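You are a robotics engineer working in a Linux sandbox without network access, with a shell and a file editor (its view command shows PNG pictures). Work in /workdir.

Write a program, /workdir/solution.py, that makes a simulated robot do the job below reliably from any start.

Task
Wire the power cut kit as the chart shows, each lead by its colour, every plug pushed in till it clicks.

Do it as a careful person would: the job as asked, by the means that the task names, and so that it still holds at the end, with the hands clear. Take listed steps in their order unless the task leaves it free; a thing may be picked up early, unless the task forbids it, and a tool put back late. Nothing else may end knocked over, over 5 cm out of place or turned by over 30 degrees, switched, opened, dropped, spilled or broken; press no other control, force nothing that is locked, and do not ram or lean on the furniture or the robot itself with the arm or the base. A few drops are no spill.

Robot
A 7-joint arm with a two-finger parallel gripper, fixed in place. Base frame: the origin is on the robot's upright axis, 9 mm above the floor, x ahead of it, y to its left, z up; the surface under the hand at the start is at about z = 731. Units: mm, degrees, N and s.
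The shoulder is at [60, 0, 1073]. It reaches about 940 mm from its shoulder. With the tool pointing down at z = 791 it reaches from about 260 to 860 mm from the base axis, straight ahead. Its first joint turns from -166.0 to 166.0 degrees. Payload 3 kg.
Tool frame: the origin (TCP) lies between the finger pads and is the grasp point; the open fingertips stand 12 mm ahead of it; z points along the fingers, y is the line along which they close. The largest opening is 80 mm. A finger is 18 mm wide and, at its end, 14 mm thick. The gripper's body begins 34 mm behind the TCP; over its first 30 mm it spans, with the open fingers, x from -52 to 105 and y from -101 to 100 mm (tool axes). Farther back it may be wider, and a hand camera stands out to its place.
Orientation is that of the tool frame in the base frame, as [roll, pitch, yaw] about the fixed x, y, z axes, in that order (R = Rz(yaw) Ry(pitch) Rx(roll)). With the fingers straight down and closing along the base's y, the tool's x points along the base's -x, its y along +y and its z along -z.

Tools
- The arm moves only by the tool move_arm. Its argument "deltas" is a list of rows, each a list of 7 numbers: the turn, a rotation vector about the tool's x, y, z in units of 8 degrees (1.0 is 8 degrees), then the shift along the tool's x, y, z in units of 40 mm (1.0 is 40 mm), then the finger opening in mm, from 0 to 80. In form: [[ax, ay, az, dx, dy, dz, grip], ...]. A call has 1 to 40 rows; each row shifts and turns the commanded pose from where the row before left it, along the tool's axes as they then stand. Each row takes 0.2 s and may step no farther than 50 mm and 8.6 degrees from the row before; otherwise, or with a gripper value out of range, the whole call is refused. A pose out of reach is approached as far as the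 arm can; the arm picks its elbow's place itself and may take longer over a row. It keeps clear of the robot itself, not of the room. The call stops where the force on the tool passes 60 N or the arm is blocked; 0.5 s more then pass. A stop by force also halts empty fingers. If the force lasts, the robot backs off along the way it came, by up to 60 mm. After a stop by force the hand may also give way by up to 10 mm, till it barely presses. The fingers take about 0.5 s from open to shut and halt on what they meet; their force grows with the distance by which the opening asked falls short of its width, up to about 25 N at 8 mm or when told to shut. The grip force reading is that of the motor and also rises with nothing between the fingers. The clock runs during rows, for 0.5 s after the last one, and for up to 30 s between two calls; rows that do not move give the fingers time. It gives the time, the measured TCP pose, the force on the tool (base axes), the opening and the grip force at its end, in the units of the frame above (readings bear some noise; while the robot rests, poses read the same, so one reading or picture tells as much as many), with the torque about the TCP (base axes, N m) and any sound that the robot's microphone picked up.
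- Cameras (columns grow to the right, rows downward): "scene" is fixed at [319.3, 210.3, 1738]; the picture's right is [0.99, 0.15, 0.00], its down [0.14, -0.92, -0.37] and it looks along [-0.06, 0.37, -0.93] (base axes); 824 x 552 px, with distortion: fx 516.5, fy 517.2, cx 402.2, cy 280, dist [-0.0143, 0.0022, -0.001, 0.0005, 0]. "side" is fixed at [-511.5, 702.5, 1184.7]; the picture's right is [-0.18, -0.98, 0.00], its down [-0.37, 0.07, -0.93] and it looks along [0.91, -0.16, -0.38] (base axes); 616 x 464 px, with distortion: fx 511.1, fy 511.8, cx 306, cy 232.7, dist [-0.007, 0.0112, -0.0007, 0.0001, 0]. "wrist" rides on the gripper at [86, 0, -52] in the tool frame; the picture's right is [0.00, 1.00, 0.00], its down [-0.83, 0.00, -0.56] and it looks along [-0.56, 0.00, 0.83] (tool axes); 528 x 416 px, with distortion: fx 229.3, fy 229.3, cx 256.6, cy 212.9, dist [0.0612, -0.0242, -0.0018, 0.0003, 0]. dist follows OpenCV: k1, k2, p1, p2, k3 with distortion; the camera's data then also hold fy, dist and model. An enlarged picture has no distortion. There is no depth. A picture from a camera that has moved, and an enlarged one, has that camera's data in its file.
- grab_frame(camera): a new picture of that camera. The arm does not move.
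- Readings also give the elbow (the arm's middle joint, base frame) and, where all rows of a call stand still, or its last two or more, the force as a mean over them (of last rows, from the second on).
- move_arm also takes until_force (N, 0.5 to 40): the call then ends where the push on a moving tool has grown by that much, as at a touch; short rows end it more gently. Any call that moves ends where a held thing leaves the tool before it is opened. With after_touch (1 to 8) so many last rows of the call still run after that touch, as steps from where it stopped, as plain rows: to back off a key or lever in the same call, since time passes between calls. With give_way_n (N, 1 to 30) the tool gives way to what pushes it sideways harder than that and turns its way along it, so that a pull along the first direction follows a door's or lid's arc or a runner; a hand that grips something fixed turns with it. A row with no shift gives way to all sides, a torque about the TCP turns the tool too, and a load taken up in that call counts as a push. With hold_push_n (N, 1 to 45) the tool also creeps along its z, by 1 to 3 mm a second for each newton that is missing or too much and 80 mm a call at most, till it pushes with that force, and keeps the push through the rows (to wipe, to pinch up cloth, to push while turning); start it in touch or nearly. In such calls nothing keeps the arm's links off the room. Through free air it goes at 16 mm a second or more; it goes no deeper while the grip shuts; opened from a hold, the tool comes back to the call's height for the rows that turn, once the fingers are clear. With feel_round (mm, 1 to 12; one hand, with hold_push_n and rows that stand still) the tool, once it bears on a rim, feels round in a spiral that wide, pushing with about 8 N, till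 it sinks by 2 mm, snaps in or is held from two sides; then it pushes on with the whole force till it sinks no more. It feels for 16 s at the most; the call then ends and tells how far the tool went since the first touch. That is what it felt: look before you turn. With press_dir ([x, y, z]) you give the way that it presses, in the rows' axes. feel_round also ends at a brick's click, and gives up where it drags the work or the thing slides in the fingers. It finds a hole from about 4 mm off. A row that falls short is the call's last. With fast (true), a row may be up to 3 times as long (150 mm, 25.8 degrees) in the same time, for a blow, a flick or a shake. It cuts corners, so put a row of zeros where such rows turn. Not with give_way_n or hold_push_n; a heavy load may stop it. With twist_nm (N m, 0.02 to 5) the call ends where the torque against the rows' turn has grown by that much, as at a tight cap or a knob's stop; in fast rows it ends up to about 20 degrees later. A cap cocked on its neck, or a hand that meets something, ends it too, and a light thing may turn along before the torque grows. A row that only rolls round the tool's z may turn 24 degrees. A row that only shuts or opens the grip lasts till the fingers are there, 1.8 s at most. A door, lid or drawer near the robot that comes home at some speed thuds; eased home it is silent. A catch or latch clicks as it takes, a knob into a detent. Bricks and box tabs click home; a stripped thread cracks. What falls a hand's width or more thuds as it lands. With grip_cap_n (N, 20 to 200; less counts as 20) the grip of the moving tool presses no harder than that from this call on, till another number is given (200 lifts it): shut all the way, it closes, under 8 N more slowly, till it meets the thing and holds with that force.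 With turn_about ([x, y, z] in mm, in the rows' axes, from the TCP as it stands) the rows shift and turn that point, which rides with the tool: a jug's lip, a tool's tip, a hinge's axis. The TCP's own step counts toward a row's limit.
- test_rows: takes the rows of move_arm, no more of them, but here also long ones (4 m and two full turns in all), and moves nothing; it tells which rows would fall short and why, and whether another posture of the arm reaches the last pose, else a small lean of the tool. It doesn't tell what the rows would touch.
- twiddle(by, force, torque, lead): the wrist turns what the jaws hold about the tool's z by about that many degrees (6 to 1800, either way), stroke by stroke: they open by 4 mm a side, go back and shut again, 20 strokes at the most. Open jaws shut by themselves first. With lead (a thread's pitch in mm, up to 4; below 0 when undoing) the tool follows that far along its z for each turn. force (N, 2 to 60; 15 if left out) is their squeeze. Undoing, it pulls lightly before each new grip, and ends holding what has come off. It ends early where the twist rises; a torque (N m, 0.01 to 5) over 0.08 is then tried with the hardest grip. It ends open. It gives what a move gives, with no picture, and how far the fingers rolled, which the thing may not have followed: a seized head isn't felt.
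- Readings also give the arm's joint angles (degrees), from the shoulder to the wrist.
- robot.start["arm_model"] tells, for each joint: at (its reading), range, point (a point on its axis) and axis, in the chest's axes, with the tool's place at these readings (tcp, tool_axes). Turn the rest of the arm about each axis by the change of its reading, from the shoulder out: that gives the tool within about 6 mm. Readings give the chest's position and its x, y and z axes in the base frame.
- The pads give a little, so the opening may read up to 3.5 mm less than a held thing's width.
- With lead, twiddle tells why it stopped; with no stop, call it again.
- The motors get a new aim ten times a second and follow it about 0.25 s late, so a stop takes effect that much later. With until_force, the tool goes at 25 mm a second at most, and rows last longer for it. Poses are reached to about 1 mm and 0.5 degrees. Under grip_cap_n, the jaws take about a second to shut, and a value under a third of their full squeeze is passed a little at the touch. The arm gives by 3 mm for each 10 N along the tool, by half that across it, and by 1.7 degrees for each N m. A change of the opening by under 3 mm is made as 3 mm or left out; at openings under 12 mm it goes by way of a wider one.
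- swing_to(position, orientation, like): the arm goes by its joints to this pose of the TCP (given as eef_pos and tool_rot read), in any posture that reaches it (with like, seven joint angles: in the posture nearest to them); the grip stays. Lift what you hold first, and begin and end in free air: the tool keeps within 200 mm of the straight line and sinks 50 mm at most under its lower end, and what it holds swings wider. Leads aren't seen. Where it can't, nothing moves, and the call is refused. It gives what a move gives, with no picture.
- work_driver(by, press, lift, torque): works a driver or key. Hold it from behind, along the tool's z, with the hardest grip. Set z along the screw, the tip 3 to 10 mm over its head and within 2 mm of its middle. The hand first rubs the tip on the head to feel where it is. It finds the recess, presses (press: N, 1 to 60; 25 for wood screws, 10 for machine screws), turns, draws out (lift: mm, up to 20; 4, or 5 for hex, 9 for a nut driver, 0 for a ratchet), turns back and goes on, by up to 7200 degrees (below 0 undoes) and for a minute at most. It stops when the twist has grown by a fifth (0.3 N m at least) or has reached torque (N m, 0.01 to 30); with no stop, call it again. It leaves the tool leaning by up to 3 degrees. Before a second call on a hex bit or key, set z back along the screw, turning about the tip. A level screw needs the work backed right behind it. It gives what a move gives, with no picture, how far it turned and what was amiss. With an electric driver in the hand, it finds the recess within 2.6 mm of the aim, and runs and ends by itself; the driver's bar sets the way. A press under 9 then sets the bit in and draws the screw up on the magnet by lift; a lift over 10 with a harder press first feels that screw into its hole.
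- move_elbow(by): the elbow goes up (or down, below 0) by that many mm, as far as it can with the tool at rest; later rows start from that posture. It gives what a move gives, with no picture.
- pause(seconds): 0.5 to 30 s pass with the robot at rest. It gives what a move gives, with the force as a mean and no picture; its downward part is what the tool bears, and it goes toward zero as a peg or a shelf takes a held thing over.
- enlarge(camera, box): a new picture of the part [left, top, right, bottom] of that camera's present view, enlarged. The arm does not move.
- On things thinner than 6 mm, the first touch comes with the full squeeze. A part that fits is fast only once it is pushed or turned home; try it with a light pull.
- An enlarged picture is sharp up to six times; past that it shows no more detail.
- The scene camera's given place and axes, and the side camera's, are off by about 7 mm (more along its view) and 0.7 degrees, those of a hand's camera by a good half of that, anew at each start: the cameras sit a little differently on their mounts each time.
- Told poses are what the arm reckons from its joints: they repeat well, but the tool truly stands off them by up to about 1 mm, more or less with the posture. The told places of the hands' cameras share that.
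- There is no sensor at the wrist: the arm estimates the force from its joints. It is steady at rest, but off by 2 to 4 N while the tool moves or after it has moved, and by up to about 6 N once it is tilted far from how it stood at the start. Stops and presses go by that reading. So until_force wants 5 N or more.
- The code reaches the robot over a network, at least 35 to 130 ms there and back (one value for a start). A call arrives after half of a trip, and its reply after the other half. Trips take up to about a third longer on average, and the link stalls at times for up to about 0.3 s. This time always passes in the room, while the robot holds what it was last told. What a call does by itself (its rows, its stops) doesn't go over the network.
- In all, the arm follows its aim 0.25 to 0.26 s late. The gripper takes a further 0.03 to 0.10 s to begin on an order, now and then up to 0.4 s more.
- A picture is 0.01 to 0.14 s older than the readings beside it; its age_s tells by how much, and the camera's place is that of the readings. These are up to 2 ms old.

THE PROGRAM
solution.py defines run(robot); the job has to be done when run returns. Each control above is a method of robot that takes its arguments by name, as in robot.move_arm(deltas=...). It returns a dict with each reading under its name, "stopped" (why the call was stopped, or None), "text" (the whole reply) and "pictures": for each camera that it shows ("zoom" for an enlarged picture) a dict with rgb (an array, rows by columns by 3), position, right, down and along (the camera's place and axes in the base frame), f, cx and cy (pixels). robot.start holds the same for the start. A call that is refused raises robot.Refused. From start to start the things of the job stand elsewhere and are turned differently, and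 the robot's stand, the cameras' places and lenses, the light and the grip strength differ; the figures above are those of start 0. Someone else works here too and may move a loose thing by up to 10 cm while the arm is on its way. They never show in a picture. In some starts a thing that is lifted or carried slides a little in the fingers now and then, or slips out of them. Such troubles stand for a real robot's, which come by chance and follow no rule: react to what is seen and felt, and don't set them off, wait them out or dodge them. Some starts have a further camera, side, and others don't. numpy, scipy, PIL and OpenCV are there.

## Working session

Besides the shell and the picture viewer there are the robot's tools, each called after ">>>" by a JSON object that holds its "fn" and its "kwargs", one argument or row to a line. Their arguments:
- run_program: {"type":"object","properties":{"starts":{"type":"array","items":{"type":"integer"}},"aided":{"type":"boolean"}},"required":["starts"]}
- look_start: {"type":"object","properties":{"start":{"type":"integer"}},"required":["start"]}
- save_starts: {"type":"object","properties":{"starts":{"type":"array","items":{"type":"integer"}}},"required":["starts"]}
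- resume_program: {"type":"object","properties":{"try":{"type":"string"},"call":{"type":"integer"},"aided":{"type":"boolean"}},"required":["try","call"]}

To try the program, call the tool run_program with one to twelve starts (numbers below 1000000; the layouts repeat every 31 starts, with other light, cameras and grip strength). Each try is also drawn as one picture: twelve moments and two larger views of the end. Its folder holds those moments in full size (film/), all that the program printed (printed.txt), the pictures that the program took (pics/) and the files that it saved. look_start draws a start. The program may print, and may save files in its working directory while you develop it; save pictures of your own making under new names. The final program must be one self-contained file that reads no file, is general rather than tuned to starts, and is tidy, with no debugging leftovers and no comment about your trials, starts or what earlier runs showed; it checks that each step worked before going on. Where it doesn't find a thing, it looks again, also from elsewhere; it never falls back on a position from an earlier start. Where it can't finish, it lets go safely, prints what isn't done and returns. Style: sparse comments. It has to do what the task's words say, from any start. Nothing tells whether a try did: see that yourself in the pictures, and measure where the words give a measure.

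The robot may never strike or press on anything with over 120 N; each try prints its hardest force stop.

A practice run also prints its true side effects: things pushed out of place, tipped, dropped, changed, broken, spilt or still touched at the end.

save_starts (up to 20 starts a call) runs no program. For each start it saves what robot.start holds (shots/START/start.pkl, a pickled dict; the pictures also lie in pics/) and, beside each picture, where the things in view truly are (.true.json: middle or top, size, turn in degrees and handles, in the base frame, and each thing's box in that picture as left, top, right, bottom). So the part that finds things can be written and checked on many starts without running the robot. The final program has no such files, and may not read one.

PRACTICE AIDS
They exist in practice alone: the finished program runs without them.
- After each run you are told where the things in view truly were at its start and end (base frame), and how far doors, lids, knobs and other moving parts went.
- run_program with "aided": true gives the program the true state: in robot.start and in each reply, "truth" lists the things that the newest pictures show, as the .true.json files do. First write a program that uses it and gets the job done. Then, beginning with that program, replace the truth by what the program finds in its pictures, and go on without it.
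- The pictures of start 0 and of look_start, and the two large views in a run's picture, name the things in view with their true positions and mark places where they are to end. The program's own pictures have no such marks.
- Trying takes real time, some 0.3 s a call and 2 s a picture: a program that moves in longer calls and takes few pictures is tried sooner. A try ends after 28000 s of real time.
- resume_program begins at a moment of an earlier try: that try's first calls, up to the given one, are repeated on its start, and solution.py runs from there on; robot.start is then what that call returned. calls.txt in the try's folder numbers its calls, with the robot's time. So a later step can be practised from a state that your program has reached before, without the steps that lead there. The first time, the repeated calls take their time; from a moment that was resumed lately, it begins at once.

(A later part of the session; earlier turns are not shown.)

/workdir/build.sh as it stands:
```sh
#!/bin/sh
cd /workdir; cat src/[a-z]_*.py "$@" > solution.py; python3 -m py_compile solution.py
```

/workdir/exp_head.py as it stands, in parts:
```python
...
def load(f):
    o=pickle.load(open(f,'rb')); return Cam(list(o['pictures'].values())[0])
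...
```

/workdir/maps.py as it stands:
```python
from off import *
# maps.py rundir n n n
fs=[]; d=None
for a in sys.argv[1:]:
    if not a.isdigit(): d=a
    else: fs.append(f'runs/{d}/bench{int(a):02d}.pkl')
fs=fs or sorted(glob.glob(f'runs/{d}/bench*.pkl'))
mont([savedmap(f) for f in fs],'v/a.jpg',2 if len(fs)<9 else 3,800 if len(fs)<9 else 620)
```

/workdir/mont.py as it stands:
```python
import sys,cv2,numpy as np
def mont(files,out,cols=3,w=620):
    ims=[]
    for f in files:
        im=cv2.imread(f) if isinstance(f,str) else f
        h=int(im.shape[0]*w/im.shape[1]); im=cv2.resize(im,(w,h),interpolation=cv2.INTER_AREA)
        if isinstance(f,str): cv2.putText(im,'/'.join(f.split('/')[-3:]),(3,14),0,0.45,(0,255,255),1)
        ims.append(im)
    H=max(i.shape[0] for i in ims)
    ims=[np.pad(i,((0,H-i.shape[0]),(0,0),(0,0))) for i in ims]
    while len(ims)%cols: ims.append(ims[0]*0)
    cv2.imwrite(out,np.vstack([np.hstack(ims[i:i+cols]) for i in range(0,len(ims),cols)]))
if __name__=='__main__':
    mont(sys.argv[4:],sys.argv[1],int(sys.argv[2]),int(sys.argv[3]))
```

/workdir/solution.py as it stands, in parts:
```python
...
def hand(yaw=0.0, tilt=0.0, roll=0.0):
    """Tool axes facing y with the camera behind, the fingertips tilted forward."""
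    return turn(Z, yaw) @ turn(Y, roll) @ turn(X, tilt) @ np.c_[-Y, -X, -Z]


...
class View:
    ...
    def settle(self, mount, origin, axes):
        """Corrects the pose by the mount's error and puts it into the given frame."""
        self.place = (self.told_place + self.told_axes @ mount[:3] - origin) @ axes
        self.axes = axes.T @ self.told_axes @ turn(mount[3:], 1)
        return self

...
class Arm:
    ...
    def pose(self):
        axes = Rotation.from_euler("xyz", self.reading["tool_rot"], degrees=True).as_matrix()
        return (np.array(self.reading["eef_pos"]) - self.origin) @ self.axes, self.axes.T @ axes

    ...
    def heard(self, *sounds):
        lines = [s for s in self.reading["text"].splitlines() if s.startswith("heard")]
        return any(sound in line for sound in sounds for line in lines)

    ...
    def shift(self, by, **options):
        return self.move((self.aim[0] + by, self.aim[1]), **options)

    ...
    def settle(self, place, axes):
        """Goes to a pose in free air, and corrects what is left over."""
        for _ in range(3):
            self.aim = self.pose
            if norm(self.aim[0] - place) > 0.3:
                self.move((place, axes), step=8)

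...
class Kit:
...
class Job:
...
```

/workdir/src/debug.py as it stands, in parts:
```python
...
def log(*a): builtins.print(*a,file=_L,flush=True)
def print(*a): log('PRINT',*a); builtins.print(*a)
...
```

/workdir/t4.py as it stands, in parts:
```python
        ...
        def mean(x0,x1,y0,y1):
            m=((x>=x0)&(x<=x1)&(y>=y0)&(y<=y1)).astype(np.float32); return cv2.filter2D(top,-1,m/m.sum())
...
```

```bash
cd /workdir; cat > pushes.py <<'EOF'
import sys,re
for d in sys.argv[1:]:
    L=open(f'runs/{d}/log.txt').read().splitlines(); print(d); cur=None
    for i,l in enumerate(L):
        if l.startswith('CHOSE'): ch=re.search(r'pitch (\S+)',l).group(1)
        if l.startswith('ABOVE'): ab=re.sub(r'\s+',' ',l[l.find('err'):l.find('tilt')+8]) if 'err' in l else ''
        if l.startswith('plug_in'): cur=[l[8:16],'p'+ch,ab]
        elif cur:
            if l.startswith('INHAND'): cur.append('|'+re.sub(r'\s+',' ',l[7:]).replace('tilt ','t'))
            m=re.search(r"until_force': (\d+)\} \[\s*\S+\s+(\S+)\s+([\d.]+)",l)
            if m and m.group(1) not in('14','9'): cur.append(f"{m.group(1)}:{m.group(2)}"+('*' if 'snap' in l else ''))
            if l.startswith(('let_go','lay_down')): print('  ',*cur); cur=None
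EOF
python3 pushes.py 013_start13 013_start22 013_start1
```

```text
013_start13
   hub sola p0 err [ 0.5 -1.7 0.6] tilt 90  |[ 0.3 14.1 -10.4] t90 6:-34.3 20:-31. 32:-25.6*
   solar pa p0 err [-0.8 -1.2 0.5] tilt 90  |[ -0.2 13.2 -10.3] t90 6:-30.6 20:-30.3 32:-22.4*
   weather  p0 err [-0. 0.6 0.6] tilt 90  |[ 0.6 10.9 -9.8] t90 6:-30.8 20:-28.7 32:-24.1*
   hub radi p0 err [-0.9 -0.6 0.5] tilt 90  |[ 0.6 11.7 -10.5] t90 6:-31.9 20:-30.4 32:-23.6*
   router p0 err [-0.6 -0.3 0.6] tilt 89  |[ -0. 12.5 -10.2] t90 6:-32.1 20:-31.1 32:-27.9 40:-23.*
   hub rout p0 err [-0.2 -0.7 0.5] tilt 90  |[ 0.7 14.2 -8.6] t89 6:-33.7 20:-33.1 32:-25.6*
   standby  p0 err [ 0.7 -0.3 0.5] tilt 90  |[ -0.1 12.3 -10.7] t90 6:-30.5 20:-29.8 32:-22.5*
   hub batt p0 err [-0.2 0.5 0.5] tilt 90  |[ -0.7 11.8 -10.1] t94 6:-31.4 20:-29. 32:-27.8 40:-25.2 |[ -0. 11.4 -10.4] t94 6:-32. 32:-27.5 |[ 0.3 10.8 -11.2] t92 6:-31.4 32:-30.9
   hub lamp p0 err [ 0.1 -0.3 0.6] tilt 90  |[-0.4 12.5 -9.1] t90 6:-31.6 20:-29. 32:-23.8*
   hub batt p-2 err [ 0.4 0.5 -1. ] tilt 95  |[-0.1 12.7 -8. ] t97 6:-33. 20:-29.9 32:-29.1 40:-28.6 |[-0.1 11.7 -7.2] t97 6:-32.6 32:-32.7 |[ 0.2 12.3 -7.7] t98 6:-32. 32:-29.2
   hub batt p0 err [-0. -0.3 -0.4] tilt 87  |[-0. 12.5 -8.5] t87 6:-32.6 20:-31.7 32:-28.2 40:-24.*
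   battery  p0 err [-0.1 -0.6 0.5] tilt 90  |[ 0.1 11.9 -11.2] t90 6:-30.8 20:-31.1 32:-30.4 40:-23.2*
013_start22
   standby  p0 err [-0.1 0.8 1.5] tilt 90  |[ 1.1 11.7 -10.7] t90 6:-30.5 20:-30.6 32:-29.9 40:-28.2 |[ 0.6 11.7 -10.9] t90 6:-30.5 32:-25.1 |[ 0.9 11.8 -11.4] t90 6:-31.4 32:-31.2
   standby  p0 err [0. 0.9 1.4] tilt 90  |[ 0.6 11.5 -11.8] t90 6:-30.9 20:-30.5 32:-30. 40:-29.7 |[ 0.8 11.2 -11.7] t91 6:-30.5 32:-22.2*
   weather  p0 err [0.2 2.2 0.4] tilt 90  |[ 0.3 9.5 -10.9] t90 6:-34.6 20:-30.2 32:-30.2 40:-27.7*
   hub radi p0 err [0.7 0.7 1.5] tilt 90  |[ 0.8 10.9 -11.6] t90 6:-31.2 20:-25.9 32:-25.8 40:-25.2 |[ 0.9 10.7 -10.4] t94 6:-32.3 32:-31.9 |[ 1. 10.9 -10.5] t95 6:-31.3 32:-27.5
   hub radi p0 err [0.8 2.1 0.4] tilt 84  |[ 0.6 10.2 -10.5] t84 6:-30.9 20:-30.5 32:-23.*
   hub sola p0 err [-0.7 0.9 1.5] tilt 88  |[ 0.8 10.8 -11. ] t89 6:-32.8 20:-32.9 32:-32.2 40:-32. |[ 1.4 10.9 -10.5] t88 6:-32.4 32:-27.8 |[ 0.4 11. -10.2] t89 6:-33.4 32:-33.2
   solar pa p0 err [-0.9 1.1 1.5] tilt 90  |[ 0.6 11.3 -11.5] t90 6:-30.5 20:-29.9 32:-29.7 40:-22.6*
   hub lamp p0 err [0. 0.9 0.5] tilt 87  |[ 0.4 10.5 -10.6] t87 6:-32.2 20:-31.9 32:-31.5 40:-31. |[ 1.5 10.9 -10.8] t87 6:-31.7 32:-25.4 |[ 0.8 10.6 -10.5] t89 6:-32.5 32:-32.5
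   hub lamp p0 err [-0.3 0.9 0.4] tilt 87  |[ 1.5 11.1 -9.8] t87 6:-32.6 20:-32.5 32:-32.1 40:-31.6 |[ 0.9 11.8 -10.4] t87 6:-31.9 32:-24.7*
   router p0 err [-0.7 0.6 1.5] tilt 90  |[ 0.1 14. -11.2] t90 6:-33.4 20:-32.4 32:-25.5*
   hub rout p0 err [0.3 0.7 1.5] tilt 90  |[ 0.9 14. -11.5] t90 6:-34.1 20:-34.3 32:-33.9 40:-33.6 |[ 0.6 13.3 -11.4] t90 6:-34.2 32:-26.3*
   hub sola p0 err [-1.5 0.7 1.4] tilt 89  |[ 1.3 10.7 -11.2] t89 6:-32.2 20:-32.3 32:-31.8 40:-24.3*
   hub batt p0 err [-0.4 1. 1.4] tilt 90  |[ 0.9 12.1 -11.4] t90 6:-32.7 20:-32.7 32:-32.2 40:-31.9 |[ 0.9 11.6 -11.3] t90 6:-32.4 32:-24.7*
013_start1
   hub lamp p0 err [1.6 0.3 0.3] tilt 90  |[-0.5 13.4 -9. ] t90 6:-32.4 20:-29.9 32:-25.2*
   standby  p0 err [ 1.5 0.5 -0.5] tilt 89  |[-0.4 12.5 -9.6] t89 6:-30.4 20:-30.3 32:-22.8*
   hub sola p0 err [0.3 0.1 0.5] tilt 90  |[-1. 11.1 -9.3] t90 6:-31.7 20:-31.8 32:-31.2 40:-24.1*
   solar pa p0 err [ 0.9 -0.2 0.6] tilt 90  |[-0.6 11.7 -9.5] t90 6:-30.5 20:-30.7 32:-30.1 40:-22.9*
   router p0 err [-0. 0.1 0.5] tilt 90  |[ 0.1 12. -10.8] t90 6:-31.3 20:-31.4 32:-31.2 40:-30.9 |[ 0.5 12.4 -10.8] t90 6:-30.5 32:-25.1 |[ -0.4 8.4 -10.4] t90 6:-31.8 32:-31.6
   hub batt p0 err [ 1.2 -0.2 0.6] tilt 90  |[-0.7 11.5 -9.4] t90 6:-32.1 20:-30.6 32:-24.*
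   battery  p0 err [ 0. -1.8 0.5] tilt 90  |[-1. 13.6 -9.7] t93 6:-33.7 20:-32. 32:-27.4*
   router p0 err [ 1.4 0.2 -0.6] tilt 85  |[-0.8 11.2 -8.2] t85 6:-30.4 20:-30.3 32:-30.2 40:-30. |[-0.5 11.3 -8.5] t85 6:-29.6 32:-25.4 |[ 0.2 11.3 -8.1] t86 6:-30.8 32:-30.6
   hub rout p0 err [ 1. 1. -1.5] tilt 82  |[-0.8 11.1 -8.5] t83 6:-31.3 20:-30.2 32:-25.9 40:-25.8 |[-1.3 11.7 -8.7] t83 6:-31.2 32:-27.3 |[-0.5 10.8 -8.7] t83 6:-32.3 32:-32.1
   hub radi p0 err [0.6 0.5 0.6] tilt 90  |[-0.6 11.1 -9.6] t90 6:-30.8 20:-29.3 32:-24.*
   hub rout p0 err [0.9 1. 0.6] tilt 90  |[ -0.4 11.1 -10.3] t94 6:-30.4 20:-23.7*
   router p0 err [ 0.2 0.3 -0.5] tilt 85  |[-0.7 11.5 -8.5] t85 6:-30.8 20:-30.8 32:-30.5 40:-30.4 |[-0.7 11.5 -7.8] t86 6:-30.1 32:-26.3 |[-0.9 11.8 -8.9] t86 6:-31.6 32:-31.5
   router p0 err [ 1. 0.6 -0.5] tilt 85  |[-0.4 11.1 -8.6] t85 6:-30.4 20:-30.4 32:-29.5 40:-29.3 |[-0.3 10.7 -8.6] t85 6:-29.8 32:-25. |[-0.3 11. -8.9] t86 6:-30.6 32:-30.3
   weather  p-10 err [ 0.8 1.9 -1.2] tilt 78  |[-0.4 12.6 -5.8] t89 6:-36.1 20:-36. 32:-36. 40:-35.9 |[ 0.2 12.7 -5.8] t88 6:-36.8 32:-36.5 |[ 0. 12.6 -5.8] t88 6:-36.6 32:-35.2
```

```bash
cd /workdir && grep -n -m1 -A2 "^sockets" runs/013_start1/log.txt; grep -m1 -A22 "^plug_in router" runs/013_start1/log.txt | cut -c1-150; grep -m1 -A9 "^plug_in hub lamp" runs/013_start1/log.txt | cut -c1-150; sed -n 50,54p runs/013_start1/calls.txt | cut -c1-120
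```

```text
22:sockets [[-287.1 -177.8  -78.1  -39.     0.    39.    78.1  157.   226.1  314.5]
23- [   0.7   -0.6   -0.5   -0.4   -0.1    0.2    0.7    2.     1.9   -2.2]
24- [  39.4   39.1   39.    39.1   39.    39.    38.9   38.7   38.4   43.4]] mount [ 1.9 -1.9 -3.9 -0.   0.2  0.1]
plug_in router
   #192 269s 2 {'until_force': 14} [ 79.2 -73.3  68.4] y21.6 t28.9 F [ 1.8 -1.3 -0.1] o 11.0  
   #193 275s 4 {'until_force': 14} [226.8 -47.9  69.1] y-0.3 t29.1 F [ 0.7 -1.8 -0.2] o 11.0  
   #194 277s 1 {'until_force': 14} [226.6 -41.4  47. ] y-0.2 t29.1 F [ 0.3 -0.6  0.7] o 11.0  
INHAND [  0.1  12.  -10.8] tilt 90
   #196 278s 1  [226.2 -35.6  46.9] y0.1 t28.9 F [ 1.   0.1 -0.5] o 11.0  
   #197 278s 1  [226.7 -35.8  46.7] y0.2 t28.9 F [ 1.6 -0.   0. ] o 11.0  
   #198 279s 1  [225.7 -35.   46. ] y-0.2 t28.9 F [ 0.2 -0.8  0.4] o 11.0  
   #199 281s 13 {'until_force': 6} [226.4 -31.3  46.6] y-0.3 t28.9 F [ 0.4 -1.  -0.4] o 11.0 STOP 
   #200 283s 18 {'until_force': 20} [226.2 -31.4  46.8] y-0.4 t28.7 F [-0.1 -2.6 -0.2] o 11.0 STOP 
   #201 286s 22 {'until_force': 32} [226.2 -31.2  46.5] y-0.4 t29.0 F [ 0.6 -4.2  1.1] o 11.0 STOP 
   #202 290s 24 {'until_force': 40} [226.  -30.9  46.6] y-0.4 t28.6 F [-0.9 -6.5  1.4] o 11.0 STOP 
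   #203 291s 1  [225.9 -31.   46.4] y-0.5 t29.1 F [-0.8 -1.7 -0.8] o 11.0  
   #204 292s 1  [225.7 -36.   46. ] y-0.5 t29.1 F [-0.2 -0.9 -0.2] o 11.0  
PUSH [226.1 -22.6  46.5] False
INHAND [  0.5  12.4 -10.8] tilt 90
   #206 292s 1  [226.4 -35.6  48.5] y0.1 t29.1 F [-0.5 -0.8 -0.2] o 11.0  
   #207 293s 1  [226.4 -35.6  48.4] y0.1 t29.1 F [ 0.5 -1.4  1.3] o 11.0  
   #208 294s 1  [226.1 -35.5  48.2] y0.1 t29.1 F [ 0.3 -1.4  1. ] o 11.0  
   #209 296s 13 {'until_force': 6} [226.4 -30.5  48.4] y0.1 t29.1 F [ 0.  -0.2 -0.7] o 11.0 STOP 
   #210 300s 21 {'until_force': 32} [225.6 -25.1  48. ] y0.2 t28.5 F [-0.4 -2.5 -0.4] o 11.0 STOP 
   #211 301s 3  [225.4 -30.4  47.6] y0.1 t29.2 F [0.4 4.5 0.4] o 11.0  
PUSH [226.1 -22.6  48.5] False
plug_in hub lamp
   #49 60s 2 {'until_force': 14} [  55.7 -118.9   68.4] y-31.9 t29.0 F [ 0.4 -0.5  0.7] o 11.0  
   #50 64s 5 {'until_force': 14} [  0.4 -48.8  67.6] y-0.3 t28.9 F [ 0.7 -1.5  0.3] o 11.0  
   #51 66s 1 {'until_force': 14} [  0.6 -42.8  47.2] y-0.3 t28.9 F [ 0.6 -0.2 -1.2] o 11.0  
INHAND [-0.5 13.4 -9. ] tilt 90
   #53 66s 1  [ -0.7 -37.5  46.8] y0.2 t28.9 F [ 0.7 -0.4 -1.3] o 11.0  
   #54 67s 1  [  0.3 -37.3  46.6] y0.2 t28.9 F [ 0.8 -0.1  0.2] o 11.0  
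   #55 68s 1  [  0.3 -37.3  46.7] y0.2 t28.9 F [ 0.7 -0.2  0.3] o 11.0  
   #56 70s 13 {'until_force': 6} [  0.2 -32.4  46.1] y0.2 t29.4 F [ 1.3 -1.2 -1.1] o 11.0 STOP 
   #57 73s 17 {'until_force': 20} [ -0.2 -29.9  46.4] y0.1 t28.9 F [ 1.  -0.5 -1. ] o 11.0 STOP 
50 64.0 s move_arm
51 65.5 s move_arm
52 65.5 s enlarge
53 66.3 s move_arm
54 67.1 s move_arm
```

```bash
cd /workdir && cat > mkexp.py <<'EOF'
# mkexp.py runs/X/benchNN.pkl body.py -> solution.py with restore(robot)
from off import *
import os
D=pickle.load(open(sys.argv[1],'rb')); a=D['arm']; w={k:(np.zeros(0) if k=='rgb' else v) for k,v in D['wide'].items() if k!='layers'}
np.set_printoptions(precision=8)
S=dict(origin=a['origin'],axes=a['axes'],mount=a['mount'],mountings=[np.mean(a['mountings'],0)])
open('v/exp.py','w').write(f'''
from numpy import array,float32
def restore(robot):
    if 'wrist' not in robot.start.get('pictures',{{}}): robot.start['pictures']=robot.grab_frame(camera='wrist')['pictures']
    if 'eef_pos' not in robot.start: robot.start.update({{k:v for k,v in robot.pause(seconds=0.5).items() if k!='pictures'}})
    job=Job(robot); job.arm.__dict__.update({S!r}); job.arm.aim=job.arm.pose
    job.kit=Kit(**{D['kit']!r}); job.seated={D['seated']!r}
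    return job
'''+open(sys.argv[2]).read())
os.system('./build.sh src/debug.py v/exp.py')
EOF
cat > v/e1.py <<'EOF'
def run(robot):
    job=restore(robot); arm=job.arm; arm.grip=0; ax=hand(0,29)
    for dx,dz in [(0,-3),(0,-2),(0,-1.3),(0,4),(0,3),(0,2.3),(0,1.6),(-2.5,.4),(-1.7,.4),(1.7,.4),(0,-.6),(0,.4)]:
        arm.settle(np.array([dx,-36,46.7+dz]),ax); arm.shift(3*Y); out=[]
        for i in range(9 if (dx,dz)!=(0,.4) else 14):
            arm.shift(1.2*Y); p=arm.pose[0]; F=arm.force
            out.append('%.1f/%.1f:%.0f,%.0f,%.0f'%(p[1],p[2]-46.7 if not dx else p[0],*F)+('*' if arm.heard('snap') else ''))
            if F[1]<-28 or (p[1]>-28.5 and (dx,dz)!=(0,.4)): break
        print(dx,dz,*out)
        arm.shift((-39-arm.aim[0][1])*Y,step=5)
EOF
python3 mkexp.py runs/013_start1/bench02.pkl v/e1.py
```

```text
(no output)
```

>>> {"fn": "resume_program", "kwargs": {
  "try": "013_start1",
  "call": 55
}}

```text
start 1: the program ran to its end; ended at 204 s after 167 calls; force stops 0; side effects: pk white lead a is still touched; picture: runs/014_start1/film.png
truly, at the start (base frame, mm): yellow lead middle [257.0, 537.0, 744.0]; yellow plug middle [247.0, 668.0, 747.0], turned -7.0 degrees; yellow plug middle [316.0, 574.0, 747.0], turned 5.0 degrees; red lead middle [26.0, 669.0, 744.0]; red plug middle [69.0, 774.0, 747.0], turned -53.0 degrees; red plug middle [108.0, 696.0, 747.0], turned -24.0 degrees; white lead middle [410.0, 423.0, 746.0]; white plug middle [451.0, 514.0, 747.0], turned -67.0 degrees; white plug middle [518.0, 436.0, 747.0], turned -40.0 degrees; blue lead middle [406.0, 469.0, 744.0]; blue plug middle [369.0, 574.0, 747.0], turned -14.0 degrees; blue plug middle [489.0, 543.0, 747.0], turned -14.0 degrees; green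 lead middle [726.0, 294.0, 744.0]; green plug middle [711.0, 386.0, 747.0], turned -40.0 degrees; green plug middle [839.0, 354.0, 748.0], turned -40.0 degrees
truly, at the end (base frame, mm): yellow lead middle [257.0, 537.0, 744.0]; yellow plug middle [247.0, 668.0, 747.0], turned -7.0 degrees; yellow plug middle [316.0, 574.0, 747.0], turned 5.0 degrees; red lead middle [26.0, 669.0, 744.0]; red plug middle [69.0, 774.0, 747.0], turned -53.0 degrees; red plug middle [108.0, 696.0, 747.0], turned -24.0 degrees; white lead middle [409.0, 489.0, 755.0]; white plug middle [450.0, 615.0, 779.0], turned -36.0 degrees; white plug middle [519.0, 442.0, 748.0], turned -71.0 degrees; blue lead middle [406.0, 469.0, 744.0]; blue plug middle [369.0, 574.0, 747.0], turned -14.0 degrees; blue plug middle [489.0, 543.0, 747.0], turned -14.0 degrees; green lead middle [726.0, 294.0, 744.0]; green plug middle [711.0, 386.0, 747.0], turned -40.0 degrees; green plug middle [839.0, 354.0, 748.0], turned -40.0 degrees; wiring chart middle [635.0, 868.0, 1004.0], turned -36.0 degrees
0 -3 -34.1/-3.0:1,-7,0 -34.1/-3.0:2,-10,1 -34.0/-2.9:1,-13,2 -34.1/-2.9:2,-20,3 -34.0/-2.9:3,-23,4 -34.0/-2.8:3,-27,4 -34.0/-2.8:3,-29,5
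0 -2 -33.7/-2.2:0,-7,-0 -33.7/-2.1:1,-10,0 -33.7/-2.1:1,-13,1 -33.7/-2.0:1,-16,2 -33.6/-1.9:1,-23,4 -33.5/-1.9:1,-26,4 -33.6/-1.9:1,-30,7
0 -1.3 -33.6/-1.3:0,-4,1 -32.9/-1.5:1,-6,1 -32.9/-1.5:1,-10,2 -32.8/-1.4:1,-13,3 -32.7/-1.4:1,-16,3 -32.7/-1.3:1,-22,5 -32.7/-1.2:1,-26,6 -32.7/-1.2:1,-28,6
0 4 -33.9/4.2:1,-8,1 -33.9/4.3:1,-11,2 -33.9/4.3:1,-16,3 -33.9/4.4:1,-21,5 -33.9/4.4:1,-24,7 -33.9/4.4:1,-28,8 -33.9/4.4:1,-31,8
0 3 -33.5/1.7:1,-5,-1 -33.0/1.3:1,-7,-1 -32.8/1.1:1,-8,-0 -32.0/0.6:1,-11,-1 -31.3/0.0:2,-12,-2 -31.0/-0.1:2,-14,-0 -30.4/0.1:2,-17,0 -30.0/0.1:2,-20,1 -29.3/0.2:3,-21,1
0 2.3 -33.0/1.5:-1,-6,0 -32.8/1.2:-0,-7,1 -32.2/0.8:-1,-8,1 -31.7/0.6:-0,-10,1 -31.2/0.3:-0,-13,2 -31.1/0.2:-0,-15,3 -30.6/0.2:-0,-17,3 -29.9/0.4:-1,-21,4 -29.2/0.4:0,-23,5
0 1.6 -33.2/1.1:1,-7,0 -32.7/0.9:1,-7,1 -32.1/0.4:1,-8,-1 -31.6/0.3:0,-11,0 -31.0/-0.1:0,-13,0 -31.0/-0.1:1,-15,2 -30.7/-0.2:-0,-17,2 -30.2/-0.2:1,-21,3 -29.3/-0.2:1,-22,3
-2.5 0.4 -33.7/-2.7:1,-7,2 -33.7/-2.7:2,-10,3 -32.9/-1.6:4,-13,2 -32.6/-1.2:3,-17,2 -32.6/-1.4:4,-21,4 -32.6/-1.4:4,-24,5 -32.5/-1.3:5,-27,5 -29.8/-0.4:5,-21,4 -29.8/-0.4:4,-23,5
-1.7 0.4 -33.6/-2.2:1,-6,1 -32.9/-1.8:2,-8,2 -32.9/-1.8:3,-10,2 -32.9/-1.8:3,-12,2 -31.9/-1.2:3,-14,2 -30.9/-0.7:3,-16,4 -30.6/-0.6:2,-19,4 -29.6/-0.7:3,-21,4 -29.6/-0.7:3,-23,5
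1.7 0.4 -33.7/2.5:-0,-7,2 -33.6/2.4:0,-10,3 -33.6/2.4:-0,-18,5 -33.6/2.4:-0,-20,6 -31.8/0.5:-2,-15,4 -30.6/0.1:-2,-14,2 -30.4/0.1:-2,-18,4 -29.9/0.2:-1,-20,4 -28.9/0.1:-1,-22,4
0 -0.6 -33.0/-0.9:-0,-5,1 -32.5/-0.9:-0,-7,1 -32.0/-1.1:1,-8,1 -32.0/-1.0:1,-14,3 -32.0/-1.0:1,-17,4 -31.6/-0.9:1,-19,5 -30.0/-0.5:0,-19,4 -30.0/-0.4:1,-21,4 -28.9/-0.5:0,-22,6
0 0.4 -32.7/-0.8:0,-4,0 -32.6/-0.8:1,-6,-1 -32.2/-1.1:1,-8,-0 -32.1/-1.0:1,-12,1 -31.0/-0.8:1,-13,1 -30.7/-0.9:1,-15,2 -30.5/-0.7:1,-18,3 -29.9/-0.7:1,-21,3 -29.9/-0.7:1,-23,4 -28.4/-0.3:1,-24,3 -26.1/-0.3:1,-22,3* -25.1/-0.5:1,-22,3 -25.1/-0.5:1,-24,4 -25.0/-0.4:1,-30,5
```

```bash
cd /workdir && for s in 3 19; do grep -E "CHOSE|PRINT|heard|STOP ." runs/013_start$s/log.txt | grep -vE "STOP $" | sed -E 's/ +/ /g; s/pitch.*\| grip/|/' | cut -c1-210; echo; done; python3 maps.py 013_start3 $(seq 1 13) 013_start19 $(seq 1 14)
```

```text
CHOSE solar panel yellow [-116.3 -60.9 5.8] yaw -27 | [-121.7 -71.6 15.4] yaw -27 tilt 29 o 25 cost 0 
 #58 82s 18 {'until_force': 32} [-286.7 -23.1 47.5] y-0.3 t28.7 F [ 2.5 -6. 1.3] o 11.3 STOP heard: snap
CHOSE hub lamp white [110.1 -62.7 5.8] yaw 10 | [112.2 -74.5 15.4] yaw 10 tilt 29 o 25 cost 0 
 #94 135s 22 {'until_force': 32} [ 0.4 -25.4 46.5] y0.1 t28.2 F [ 1.1 -5.6 2.6] o 11.3 STOP heard: snap
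CHOSE standby lamp white [204.5 -43.6 5.8] yaw -35 | [199.6 -54.4 15.5] yaw -17 tilt 29 o 30 cost 31 
 #129 184s 19 {'until_force': 20} [157.4 -23.9 47. ] y-0.1 t28.8 F [ 1.2 -4. 1.8] o 11.3 STOP heard: snap
CHOSE weather radio green [ 283.3 -114.4 5.8] yaw -31 | [ 277.1 -124.7 15.4] yaw -31 tilt 29 o 25 cost 0 
 #163 233s 20 {'until_force': 32} [313.9 -29.9 52.4] y0.1 t28.6 F [-0.4 -3.9 1.4] o 13.0 STOP heard: snap
CHOSE hub solar yellow [ -28.6 -116.4 5.8] yaw -69 | [ -39.9 -120.6 15.4] yaw -69 tilt 29 o 25 cost 0 
 #196 277s 19 {'until_force': 20} [-80.1 -27.1 47.4] y0.1 t28.6 F [ 1.1 -2.4 0.6] o 11.3 STOP heard: snap
CHOSE hub battery red [-310. -132.7 5.8] yaw -20 | [-314.2 -144. 15.4] yaw -20 tilt 29 o 25 cost 0 
 #229 332s 17 {'until_force': 20} [-39.9 -24.6 47. ] y0.0 t28.7 F [ 1.8 -1.9 3.2] o 11.3 STOP heard: snap
CHOSE router blue [ 41.1 -49.1 5.8] yaw -3 | [ 40.6 -61. 15.4] yaw -3 tilt 29 o 25 cost 0 
 #263 383s 24 {'until_force': 32} [226.1 -25.1 46.7] y0.3 t28.5 F [-0.7 -4.7 1.3] o 11.3 STOP heard: snap
CHOSE battery pack red [-255.5 -111.2 5.8] yaw 58 | [-245.3 -117.5 15.4] yaw 58 tilt 29 o 25 cost 1 
 #295 431s 19 {'until_force': 32} [-178. -26.1 47.5] y0.1 t28.6 F [ 2.3 -5.1 2.6] o 11.3 STOP heard: snap
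CHOSE hub radio green [181.8 -14.3 5.8] yaw -64 | [ 170.2 -122.2 24. ] yaw 54 tilt 0 o 13 cost 96 CORD REST [ 309.8 -159.5 14. ] 118
CHOSE hub radio green [ 214.1 -108.9 5.8] yaw 6 | [ 215.3 -120.8 15.4] yaw 6 tilt 29 o 28 cost 0 
 #346 512s 17 {'until_force': 20} [ 80.1 -25.4 46.9] y0.1 t28.8 F [ 1.2 -2. 2.3] o 15.1 STOP heard: snap
CHOSE hub router blue [-90.2 -88.3 13.9] yaw 89 | [ 36.1 -90.6 20.5] yaw 139 tilt 0 o 25 cost 147 CORD REST [ 116.5 -187.7 14. ] 40
PRINT the lead caught on something or slipped out
 #367 545s 10 [ 84.7 -137.7 101.5] y69.6 t1.7 F [-4.1 18.2 -8.2] o 37.5 STOP stops so far: 1, the hardest at 72 N | stopped in row 2: the force on the tool passed its limit at 72 N (the readings are from after 
 #369 548s 11 [ 77.3 -118.8 136.3] y20.1 t-7.3 F [16.9 10.8 -9.1] o 73.2 STOP stops so far: 2, the hardest at 72 N | stopped in row 9: the force on the tool passed its limit at 62 N (the readings are from after
 #371 550s 5 [-101.6 -221. 177.5] y0.9 t7.4 F [1.7 0.9 0.9] o 79.9 heard: pop | stops so far: 2, the hardest at 72 N
PRINT no loose plug can be taken
PRINT Not plugged in: ['hub router']

CHOSE hub radio green [290.9 -87.1 5.8] yaw 52 | [300.3 -94.5 15.4] yaw 52 tilt 29 o 28 cost 0 
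 #57 79s 15 {'until_force': 20} [ 79.5 -25.4 47.7] y-0.1 t28.6 F [-2.2 -1.6 -1.8] o 15.3 STOP heard: snap
CHOSE weather radio green [299.4 -48.9 5.8] yaw -43 | [293. -58.9 15.4] yaw -25 tilt 29 o 30 cost 18 
 #92 124s 18 {'until_force': 20} [313.8 -31.4 52.3] y0.1 t28.9 F [-1.2 -3.5 1.3] o 13.2 STOP heard: snap
CHOSE hub router blue [-43.3 -84. 5.8] yaw -16 | [-46.6 -95.5 15.4] yaw -16 tilt 29 o 25 cost 0 
 #125 169s 14 {'until_force': 20} [ 39.6 -25.1 47.5] y0.4 t28.9 F [-2.4 -0.5 -0.7] o 11.4 STOP heard: snap
CHOSE hub battery red [-220. -82.4 5.8] yaw -26 | [-225.2 -93.2 15.4] yaw -26 tilt 29 o 25 cost 0 
 #158 218s 18 {'until_force': 20} [-40. -25.7 47. ] y0.1 t29.1 F [-2.8 0.2 1.8] o 11.4 STOP heard: snap
CHOSE battery pack red [-255.6 -81.5 5.8] yaw 48 | [-246.7 -89.5 15.4] yaw 48 tilt 29 o 25 cost 0 
 #191 264s 13 {'until_force': 20} [-178.2 -25.5 47.6] y0.3 t28.8 F [-2.5 0.4 -1.1] o 11.4 STOP heard: snap
CHOSE router blue [ 99.2 -142.7 5.8] yaw -46 | [ 90.6 -151.1 15.4] yaw -46 tilt 29 o 25 cost 0 
 #214 302s 17 {'until_force': 20} [226. -23.2 48.2] y0.3 t28.8 F [-3. 0.4 1.2] o 11.4 STOP heard: snap
CHOSE solar panel yellow [ 54.2 -52.6 7.3] yaw 35 | [ 102.3 -135.4 25.4] yaw 71 tilt 0 o 19 cost 109 CORD REST [ -1.6 -185.5 14. ] 16
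PRINT the lead caught on something or slipped out
CHOSE hub lamp white [144.2 -89.3 5.8] yaw 13 | [ 156.2 -153.8 12.5] yaw 15 tilt 0 o 13 cost 48 CORD REST [ -2.5 -167.6 14. ] 2
CHOSE hub lamp white [ -0.4 -102.5 5.8] yaw -3 | [ -1.2 -114.4 15.4] yaw -3 tilt 29 o 25 cost 0 
 #314 435s 14 {'until_force': 20} [ -0.5 -25.7 48.1] y-0.3 t28.9 F [-4.4 -2.1 0.5] o 11.4 STOP heard: snap
CHOSE solar panel yellow [ 49. -56.6 8. ] yaw 30 | [ 81. -132.4 28. ] yaw 30 tilt 0 o 13 cost 70 CORD REST [-104.7 -171.8 14. ] -0
PRINT the lead caught on something or slipped out
 #335 461s 4 [ 6.5 -112.9 132.2] y9.2 t-5.4 F [ 15. 9.1 -10.2] o 80.1 STOP stops so far: 1, the hardest at 72 N | stopped in row 4: the force on the tool passed its limit at 72 N (the readings are from after th
CHOSE standby lamp white [162.9 -77.7 8.9] yaw -15 | [159.9 -89.3 19. ] yaw -15 tilt 27 o 25 cost 22 
 #394 524s 13 {'until_force': 6} [157. -34. 46.8] y-0.3 t31.3 F [-2. 0.4 0.3] o 11.1 STOP stops so far: 1, the hardest at 72 N
 #395 526s 20 {'until_force': 20} [157. -32.3 47.1] y-0.2 t31.1 F [-0.8 2.3 0. ] o 11.1 STOP stops so far: 1, the hardest at 72 N
 #396 530s 22 {'until_force': 32} [156.7 -29.4 46.9] y0.3 t30.9 F [-2.9 -4.7 1.3] o 11.1 STOP stops so far: 1, the hardest at 72 N
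 #397 535s 21 {'until_force': 40} [156.8 -20.6 46.7] y0.0 t30.4 F [ -0.6 -39.4 10.3] o 11.7 heard: snap | stops so far: 1, the hardest at 72 N
CHOSE solar panel yellow [ 56.2 -76.4 8.6] yaw -30 | [ 14.8 -133.6 22.3] yaw 139 tilt 15 o 13 cost 129 CORD REST [-107. -160.2 14. ] 169
 #418 563s 5 {'until_force': 14} [ 0.3 -133.3 69.6] y143.9 t14.5 F [ 3.6 8. -2.5] o 3.3 STOP stops so far: 1, the hardest at 72 N
PRINT the lead caught on something or slipped out
CHOSE solar panel yellow [ 43.6 -76. 10.6] yaw -33 | [ 7. -128.4 26.9] yaw -45 tilt 0 o 13 cost 76 CORD REST [-114.3 -129.9 14. ] -12
 #436 590s 5 {'until_force': 14} [ -12.7 -123.6 67.2] y-38.7 t0.5 F [ 2.3 6.3 -3.5] o 4.2 STOP stops so far: 1, the hardest at 72 N
PRINT the lead caught on something or slipped out
CHOSE solar panel yellow [ 47.5 -85.9 11.1] yaw -45 | [ 1.5 -126. 34.3] yaw -57 tilt 0 o 13 cost 57 CORD REST [-100.3 -126.9 14. ] -12
 #454 612s 7 {'until_force': 14} [ -16.5 -119.8 69.9] y-46.1 t0.5 F [ 2.6 4.9 -2.1] o 3.3 STOP stops so far: 1, the hardest at 72 N
PRINT the lead caught on something or slipped out
CHOSE hub solar yellow [ 36. -24.7 5.8] yaw 24 | [ 76.4 -93.1 14. ] yaw 45 tilt 15 o 13 cost 70 CORD REST [ 213.7 -144.8 14. ] 21
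PRINT no loose plug can be taken
PRINT Not plugged in: ['solar panel', 'hub solar']
Traceback (most recent call last):
  File "/workdir/maps.py", line 8, in <module>
    mont([savedmap(f) for f in fs],'v/a.jpg',2 if len(fs)<9 else 3,800 if len(fs)<9 else 620)
          ~~~~~~~~^^^
  File "/workdir/off.py", line 38, in savedmap
    D=pickle.load(open(f,'rb'))
                  ~~~~^^^^^^^^
FileNotFoundError: [Errno 2] No such file or directory: 'runs/013_start3/bench13.pkl'
```

View /workdir/v/a.jpg

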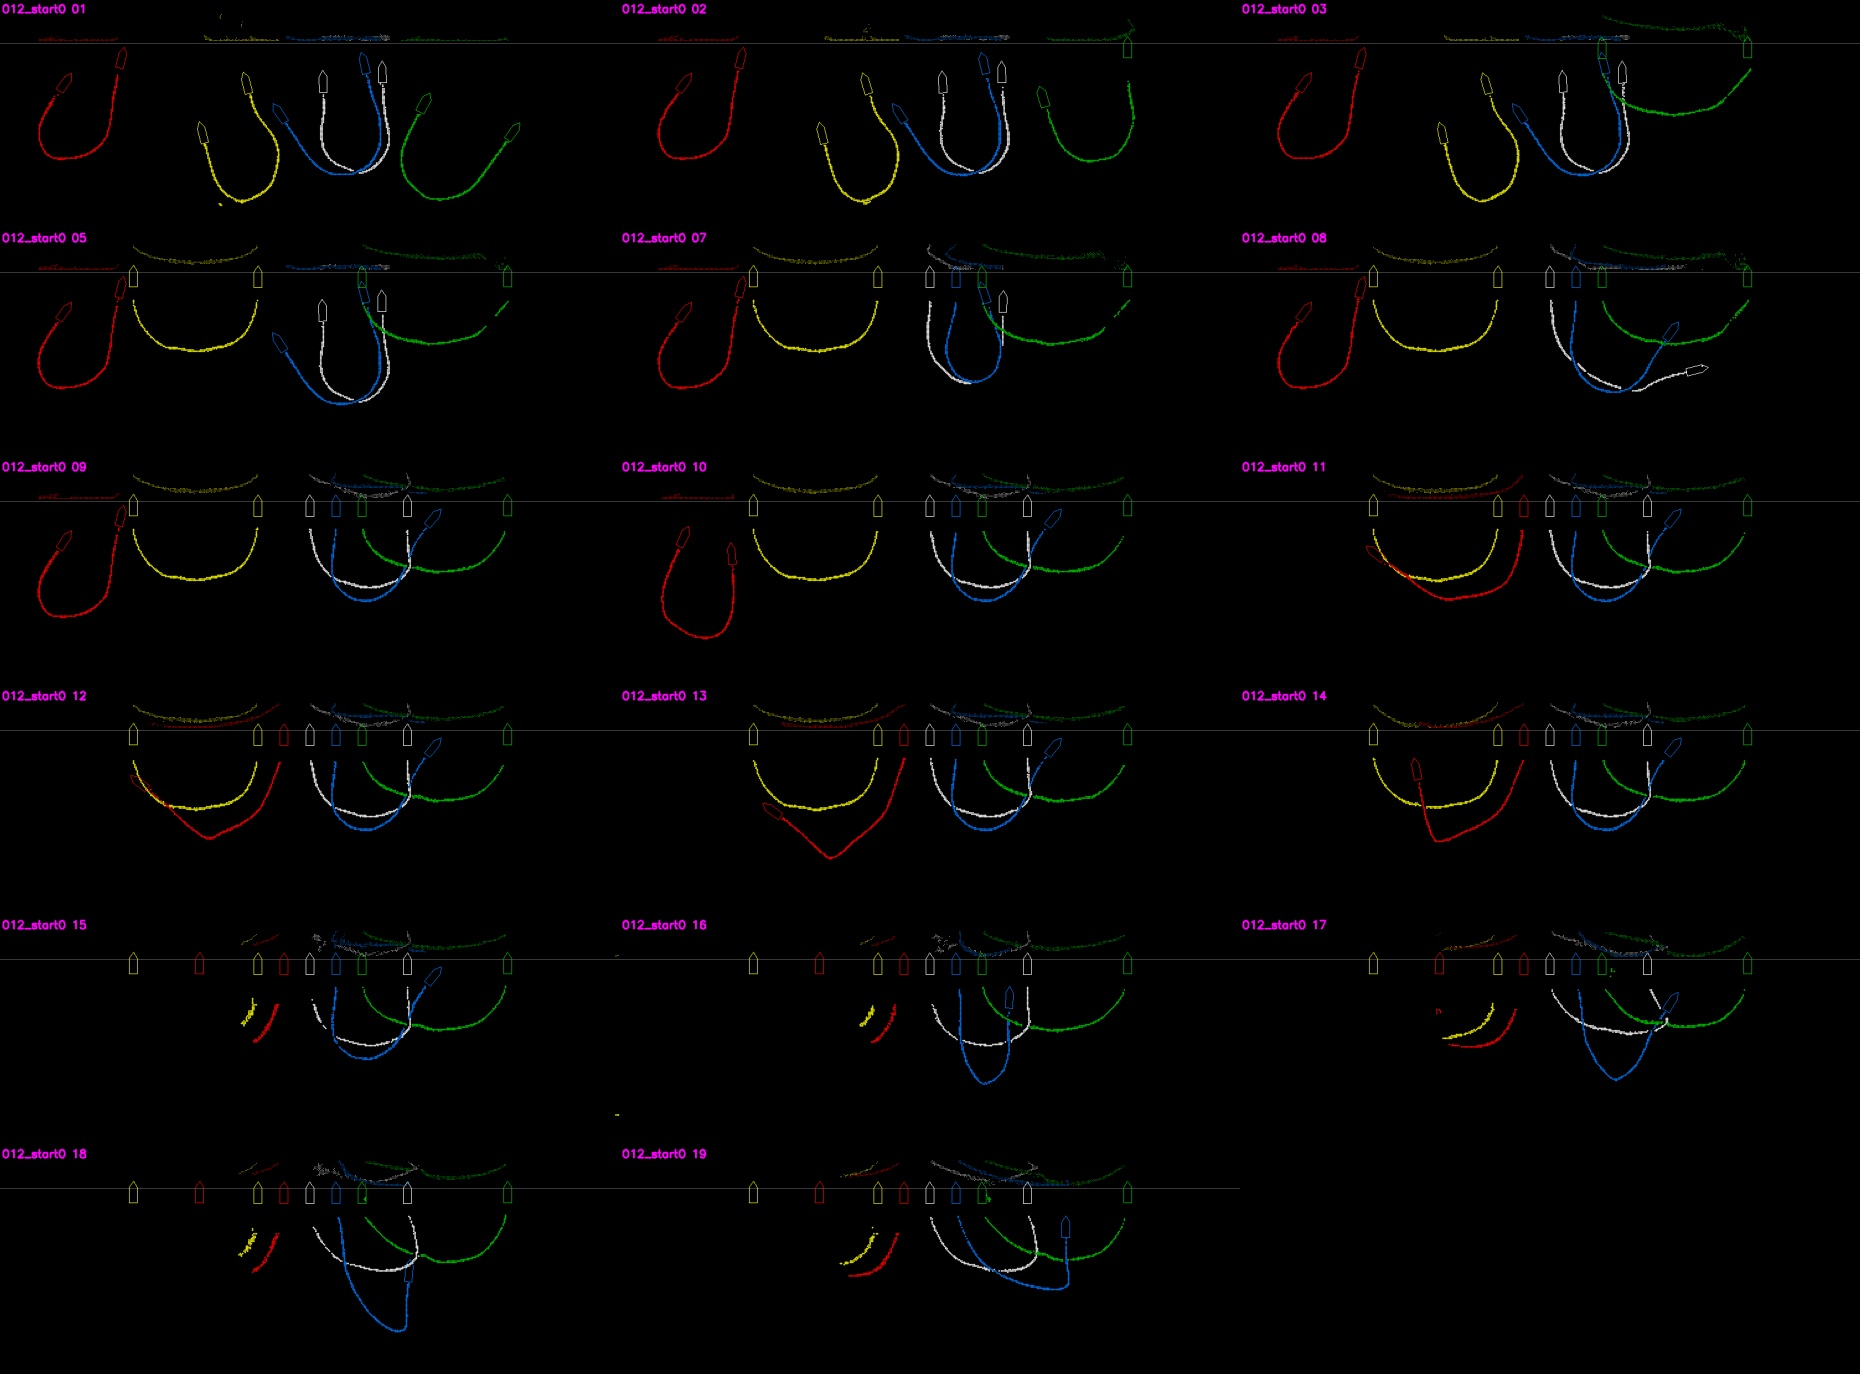

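```bash
cd /workdir && sed -i 's/^mont(/import os; fs=[f for f in fs if os.path.exists(f)]\nmont(/' maps.py && python3 maps.py 013_start3 1 4 7 9 10 11 013_start19 1 4 6 7 8 10 11 013_start22 14 15 && ls runs/013_start22/*.pkl | tail -1
```

```text
runs/013_start22/bench16.pkl
```

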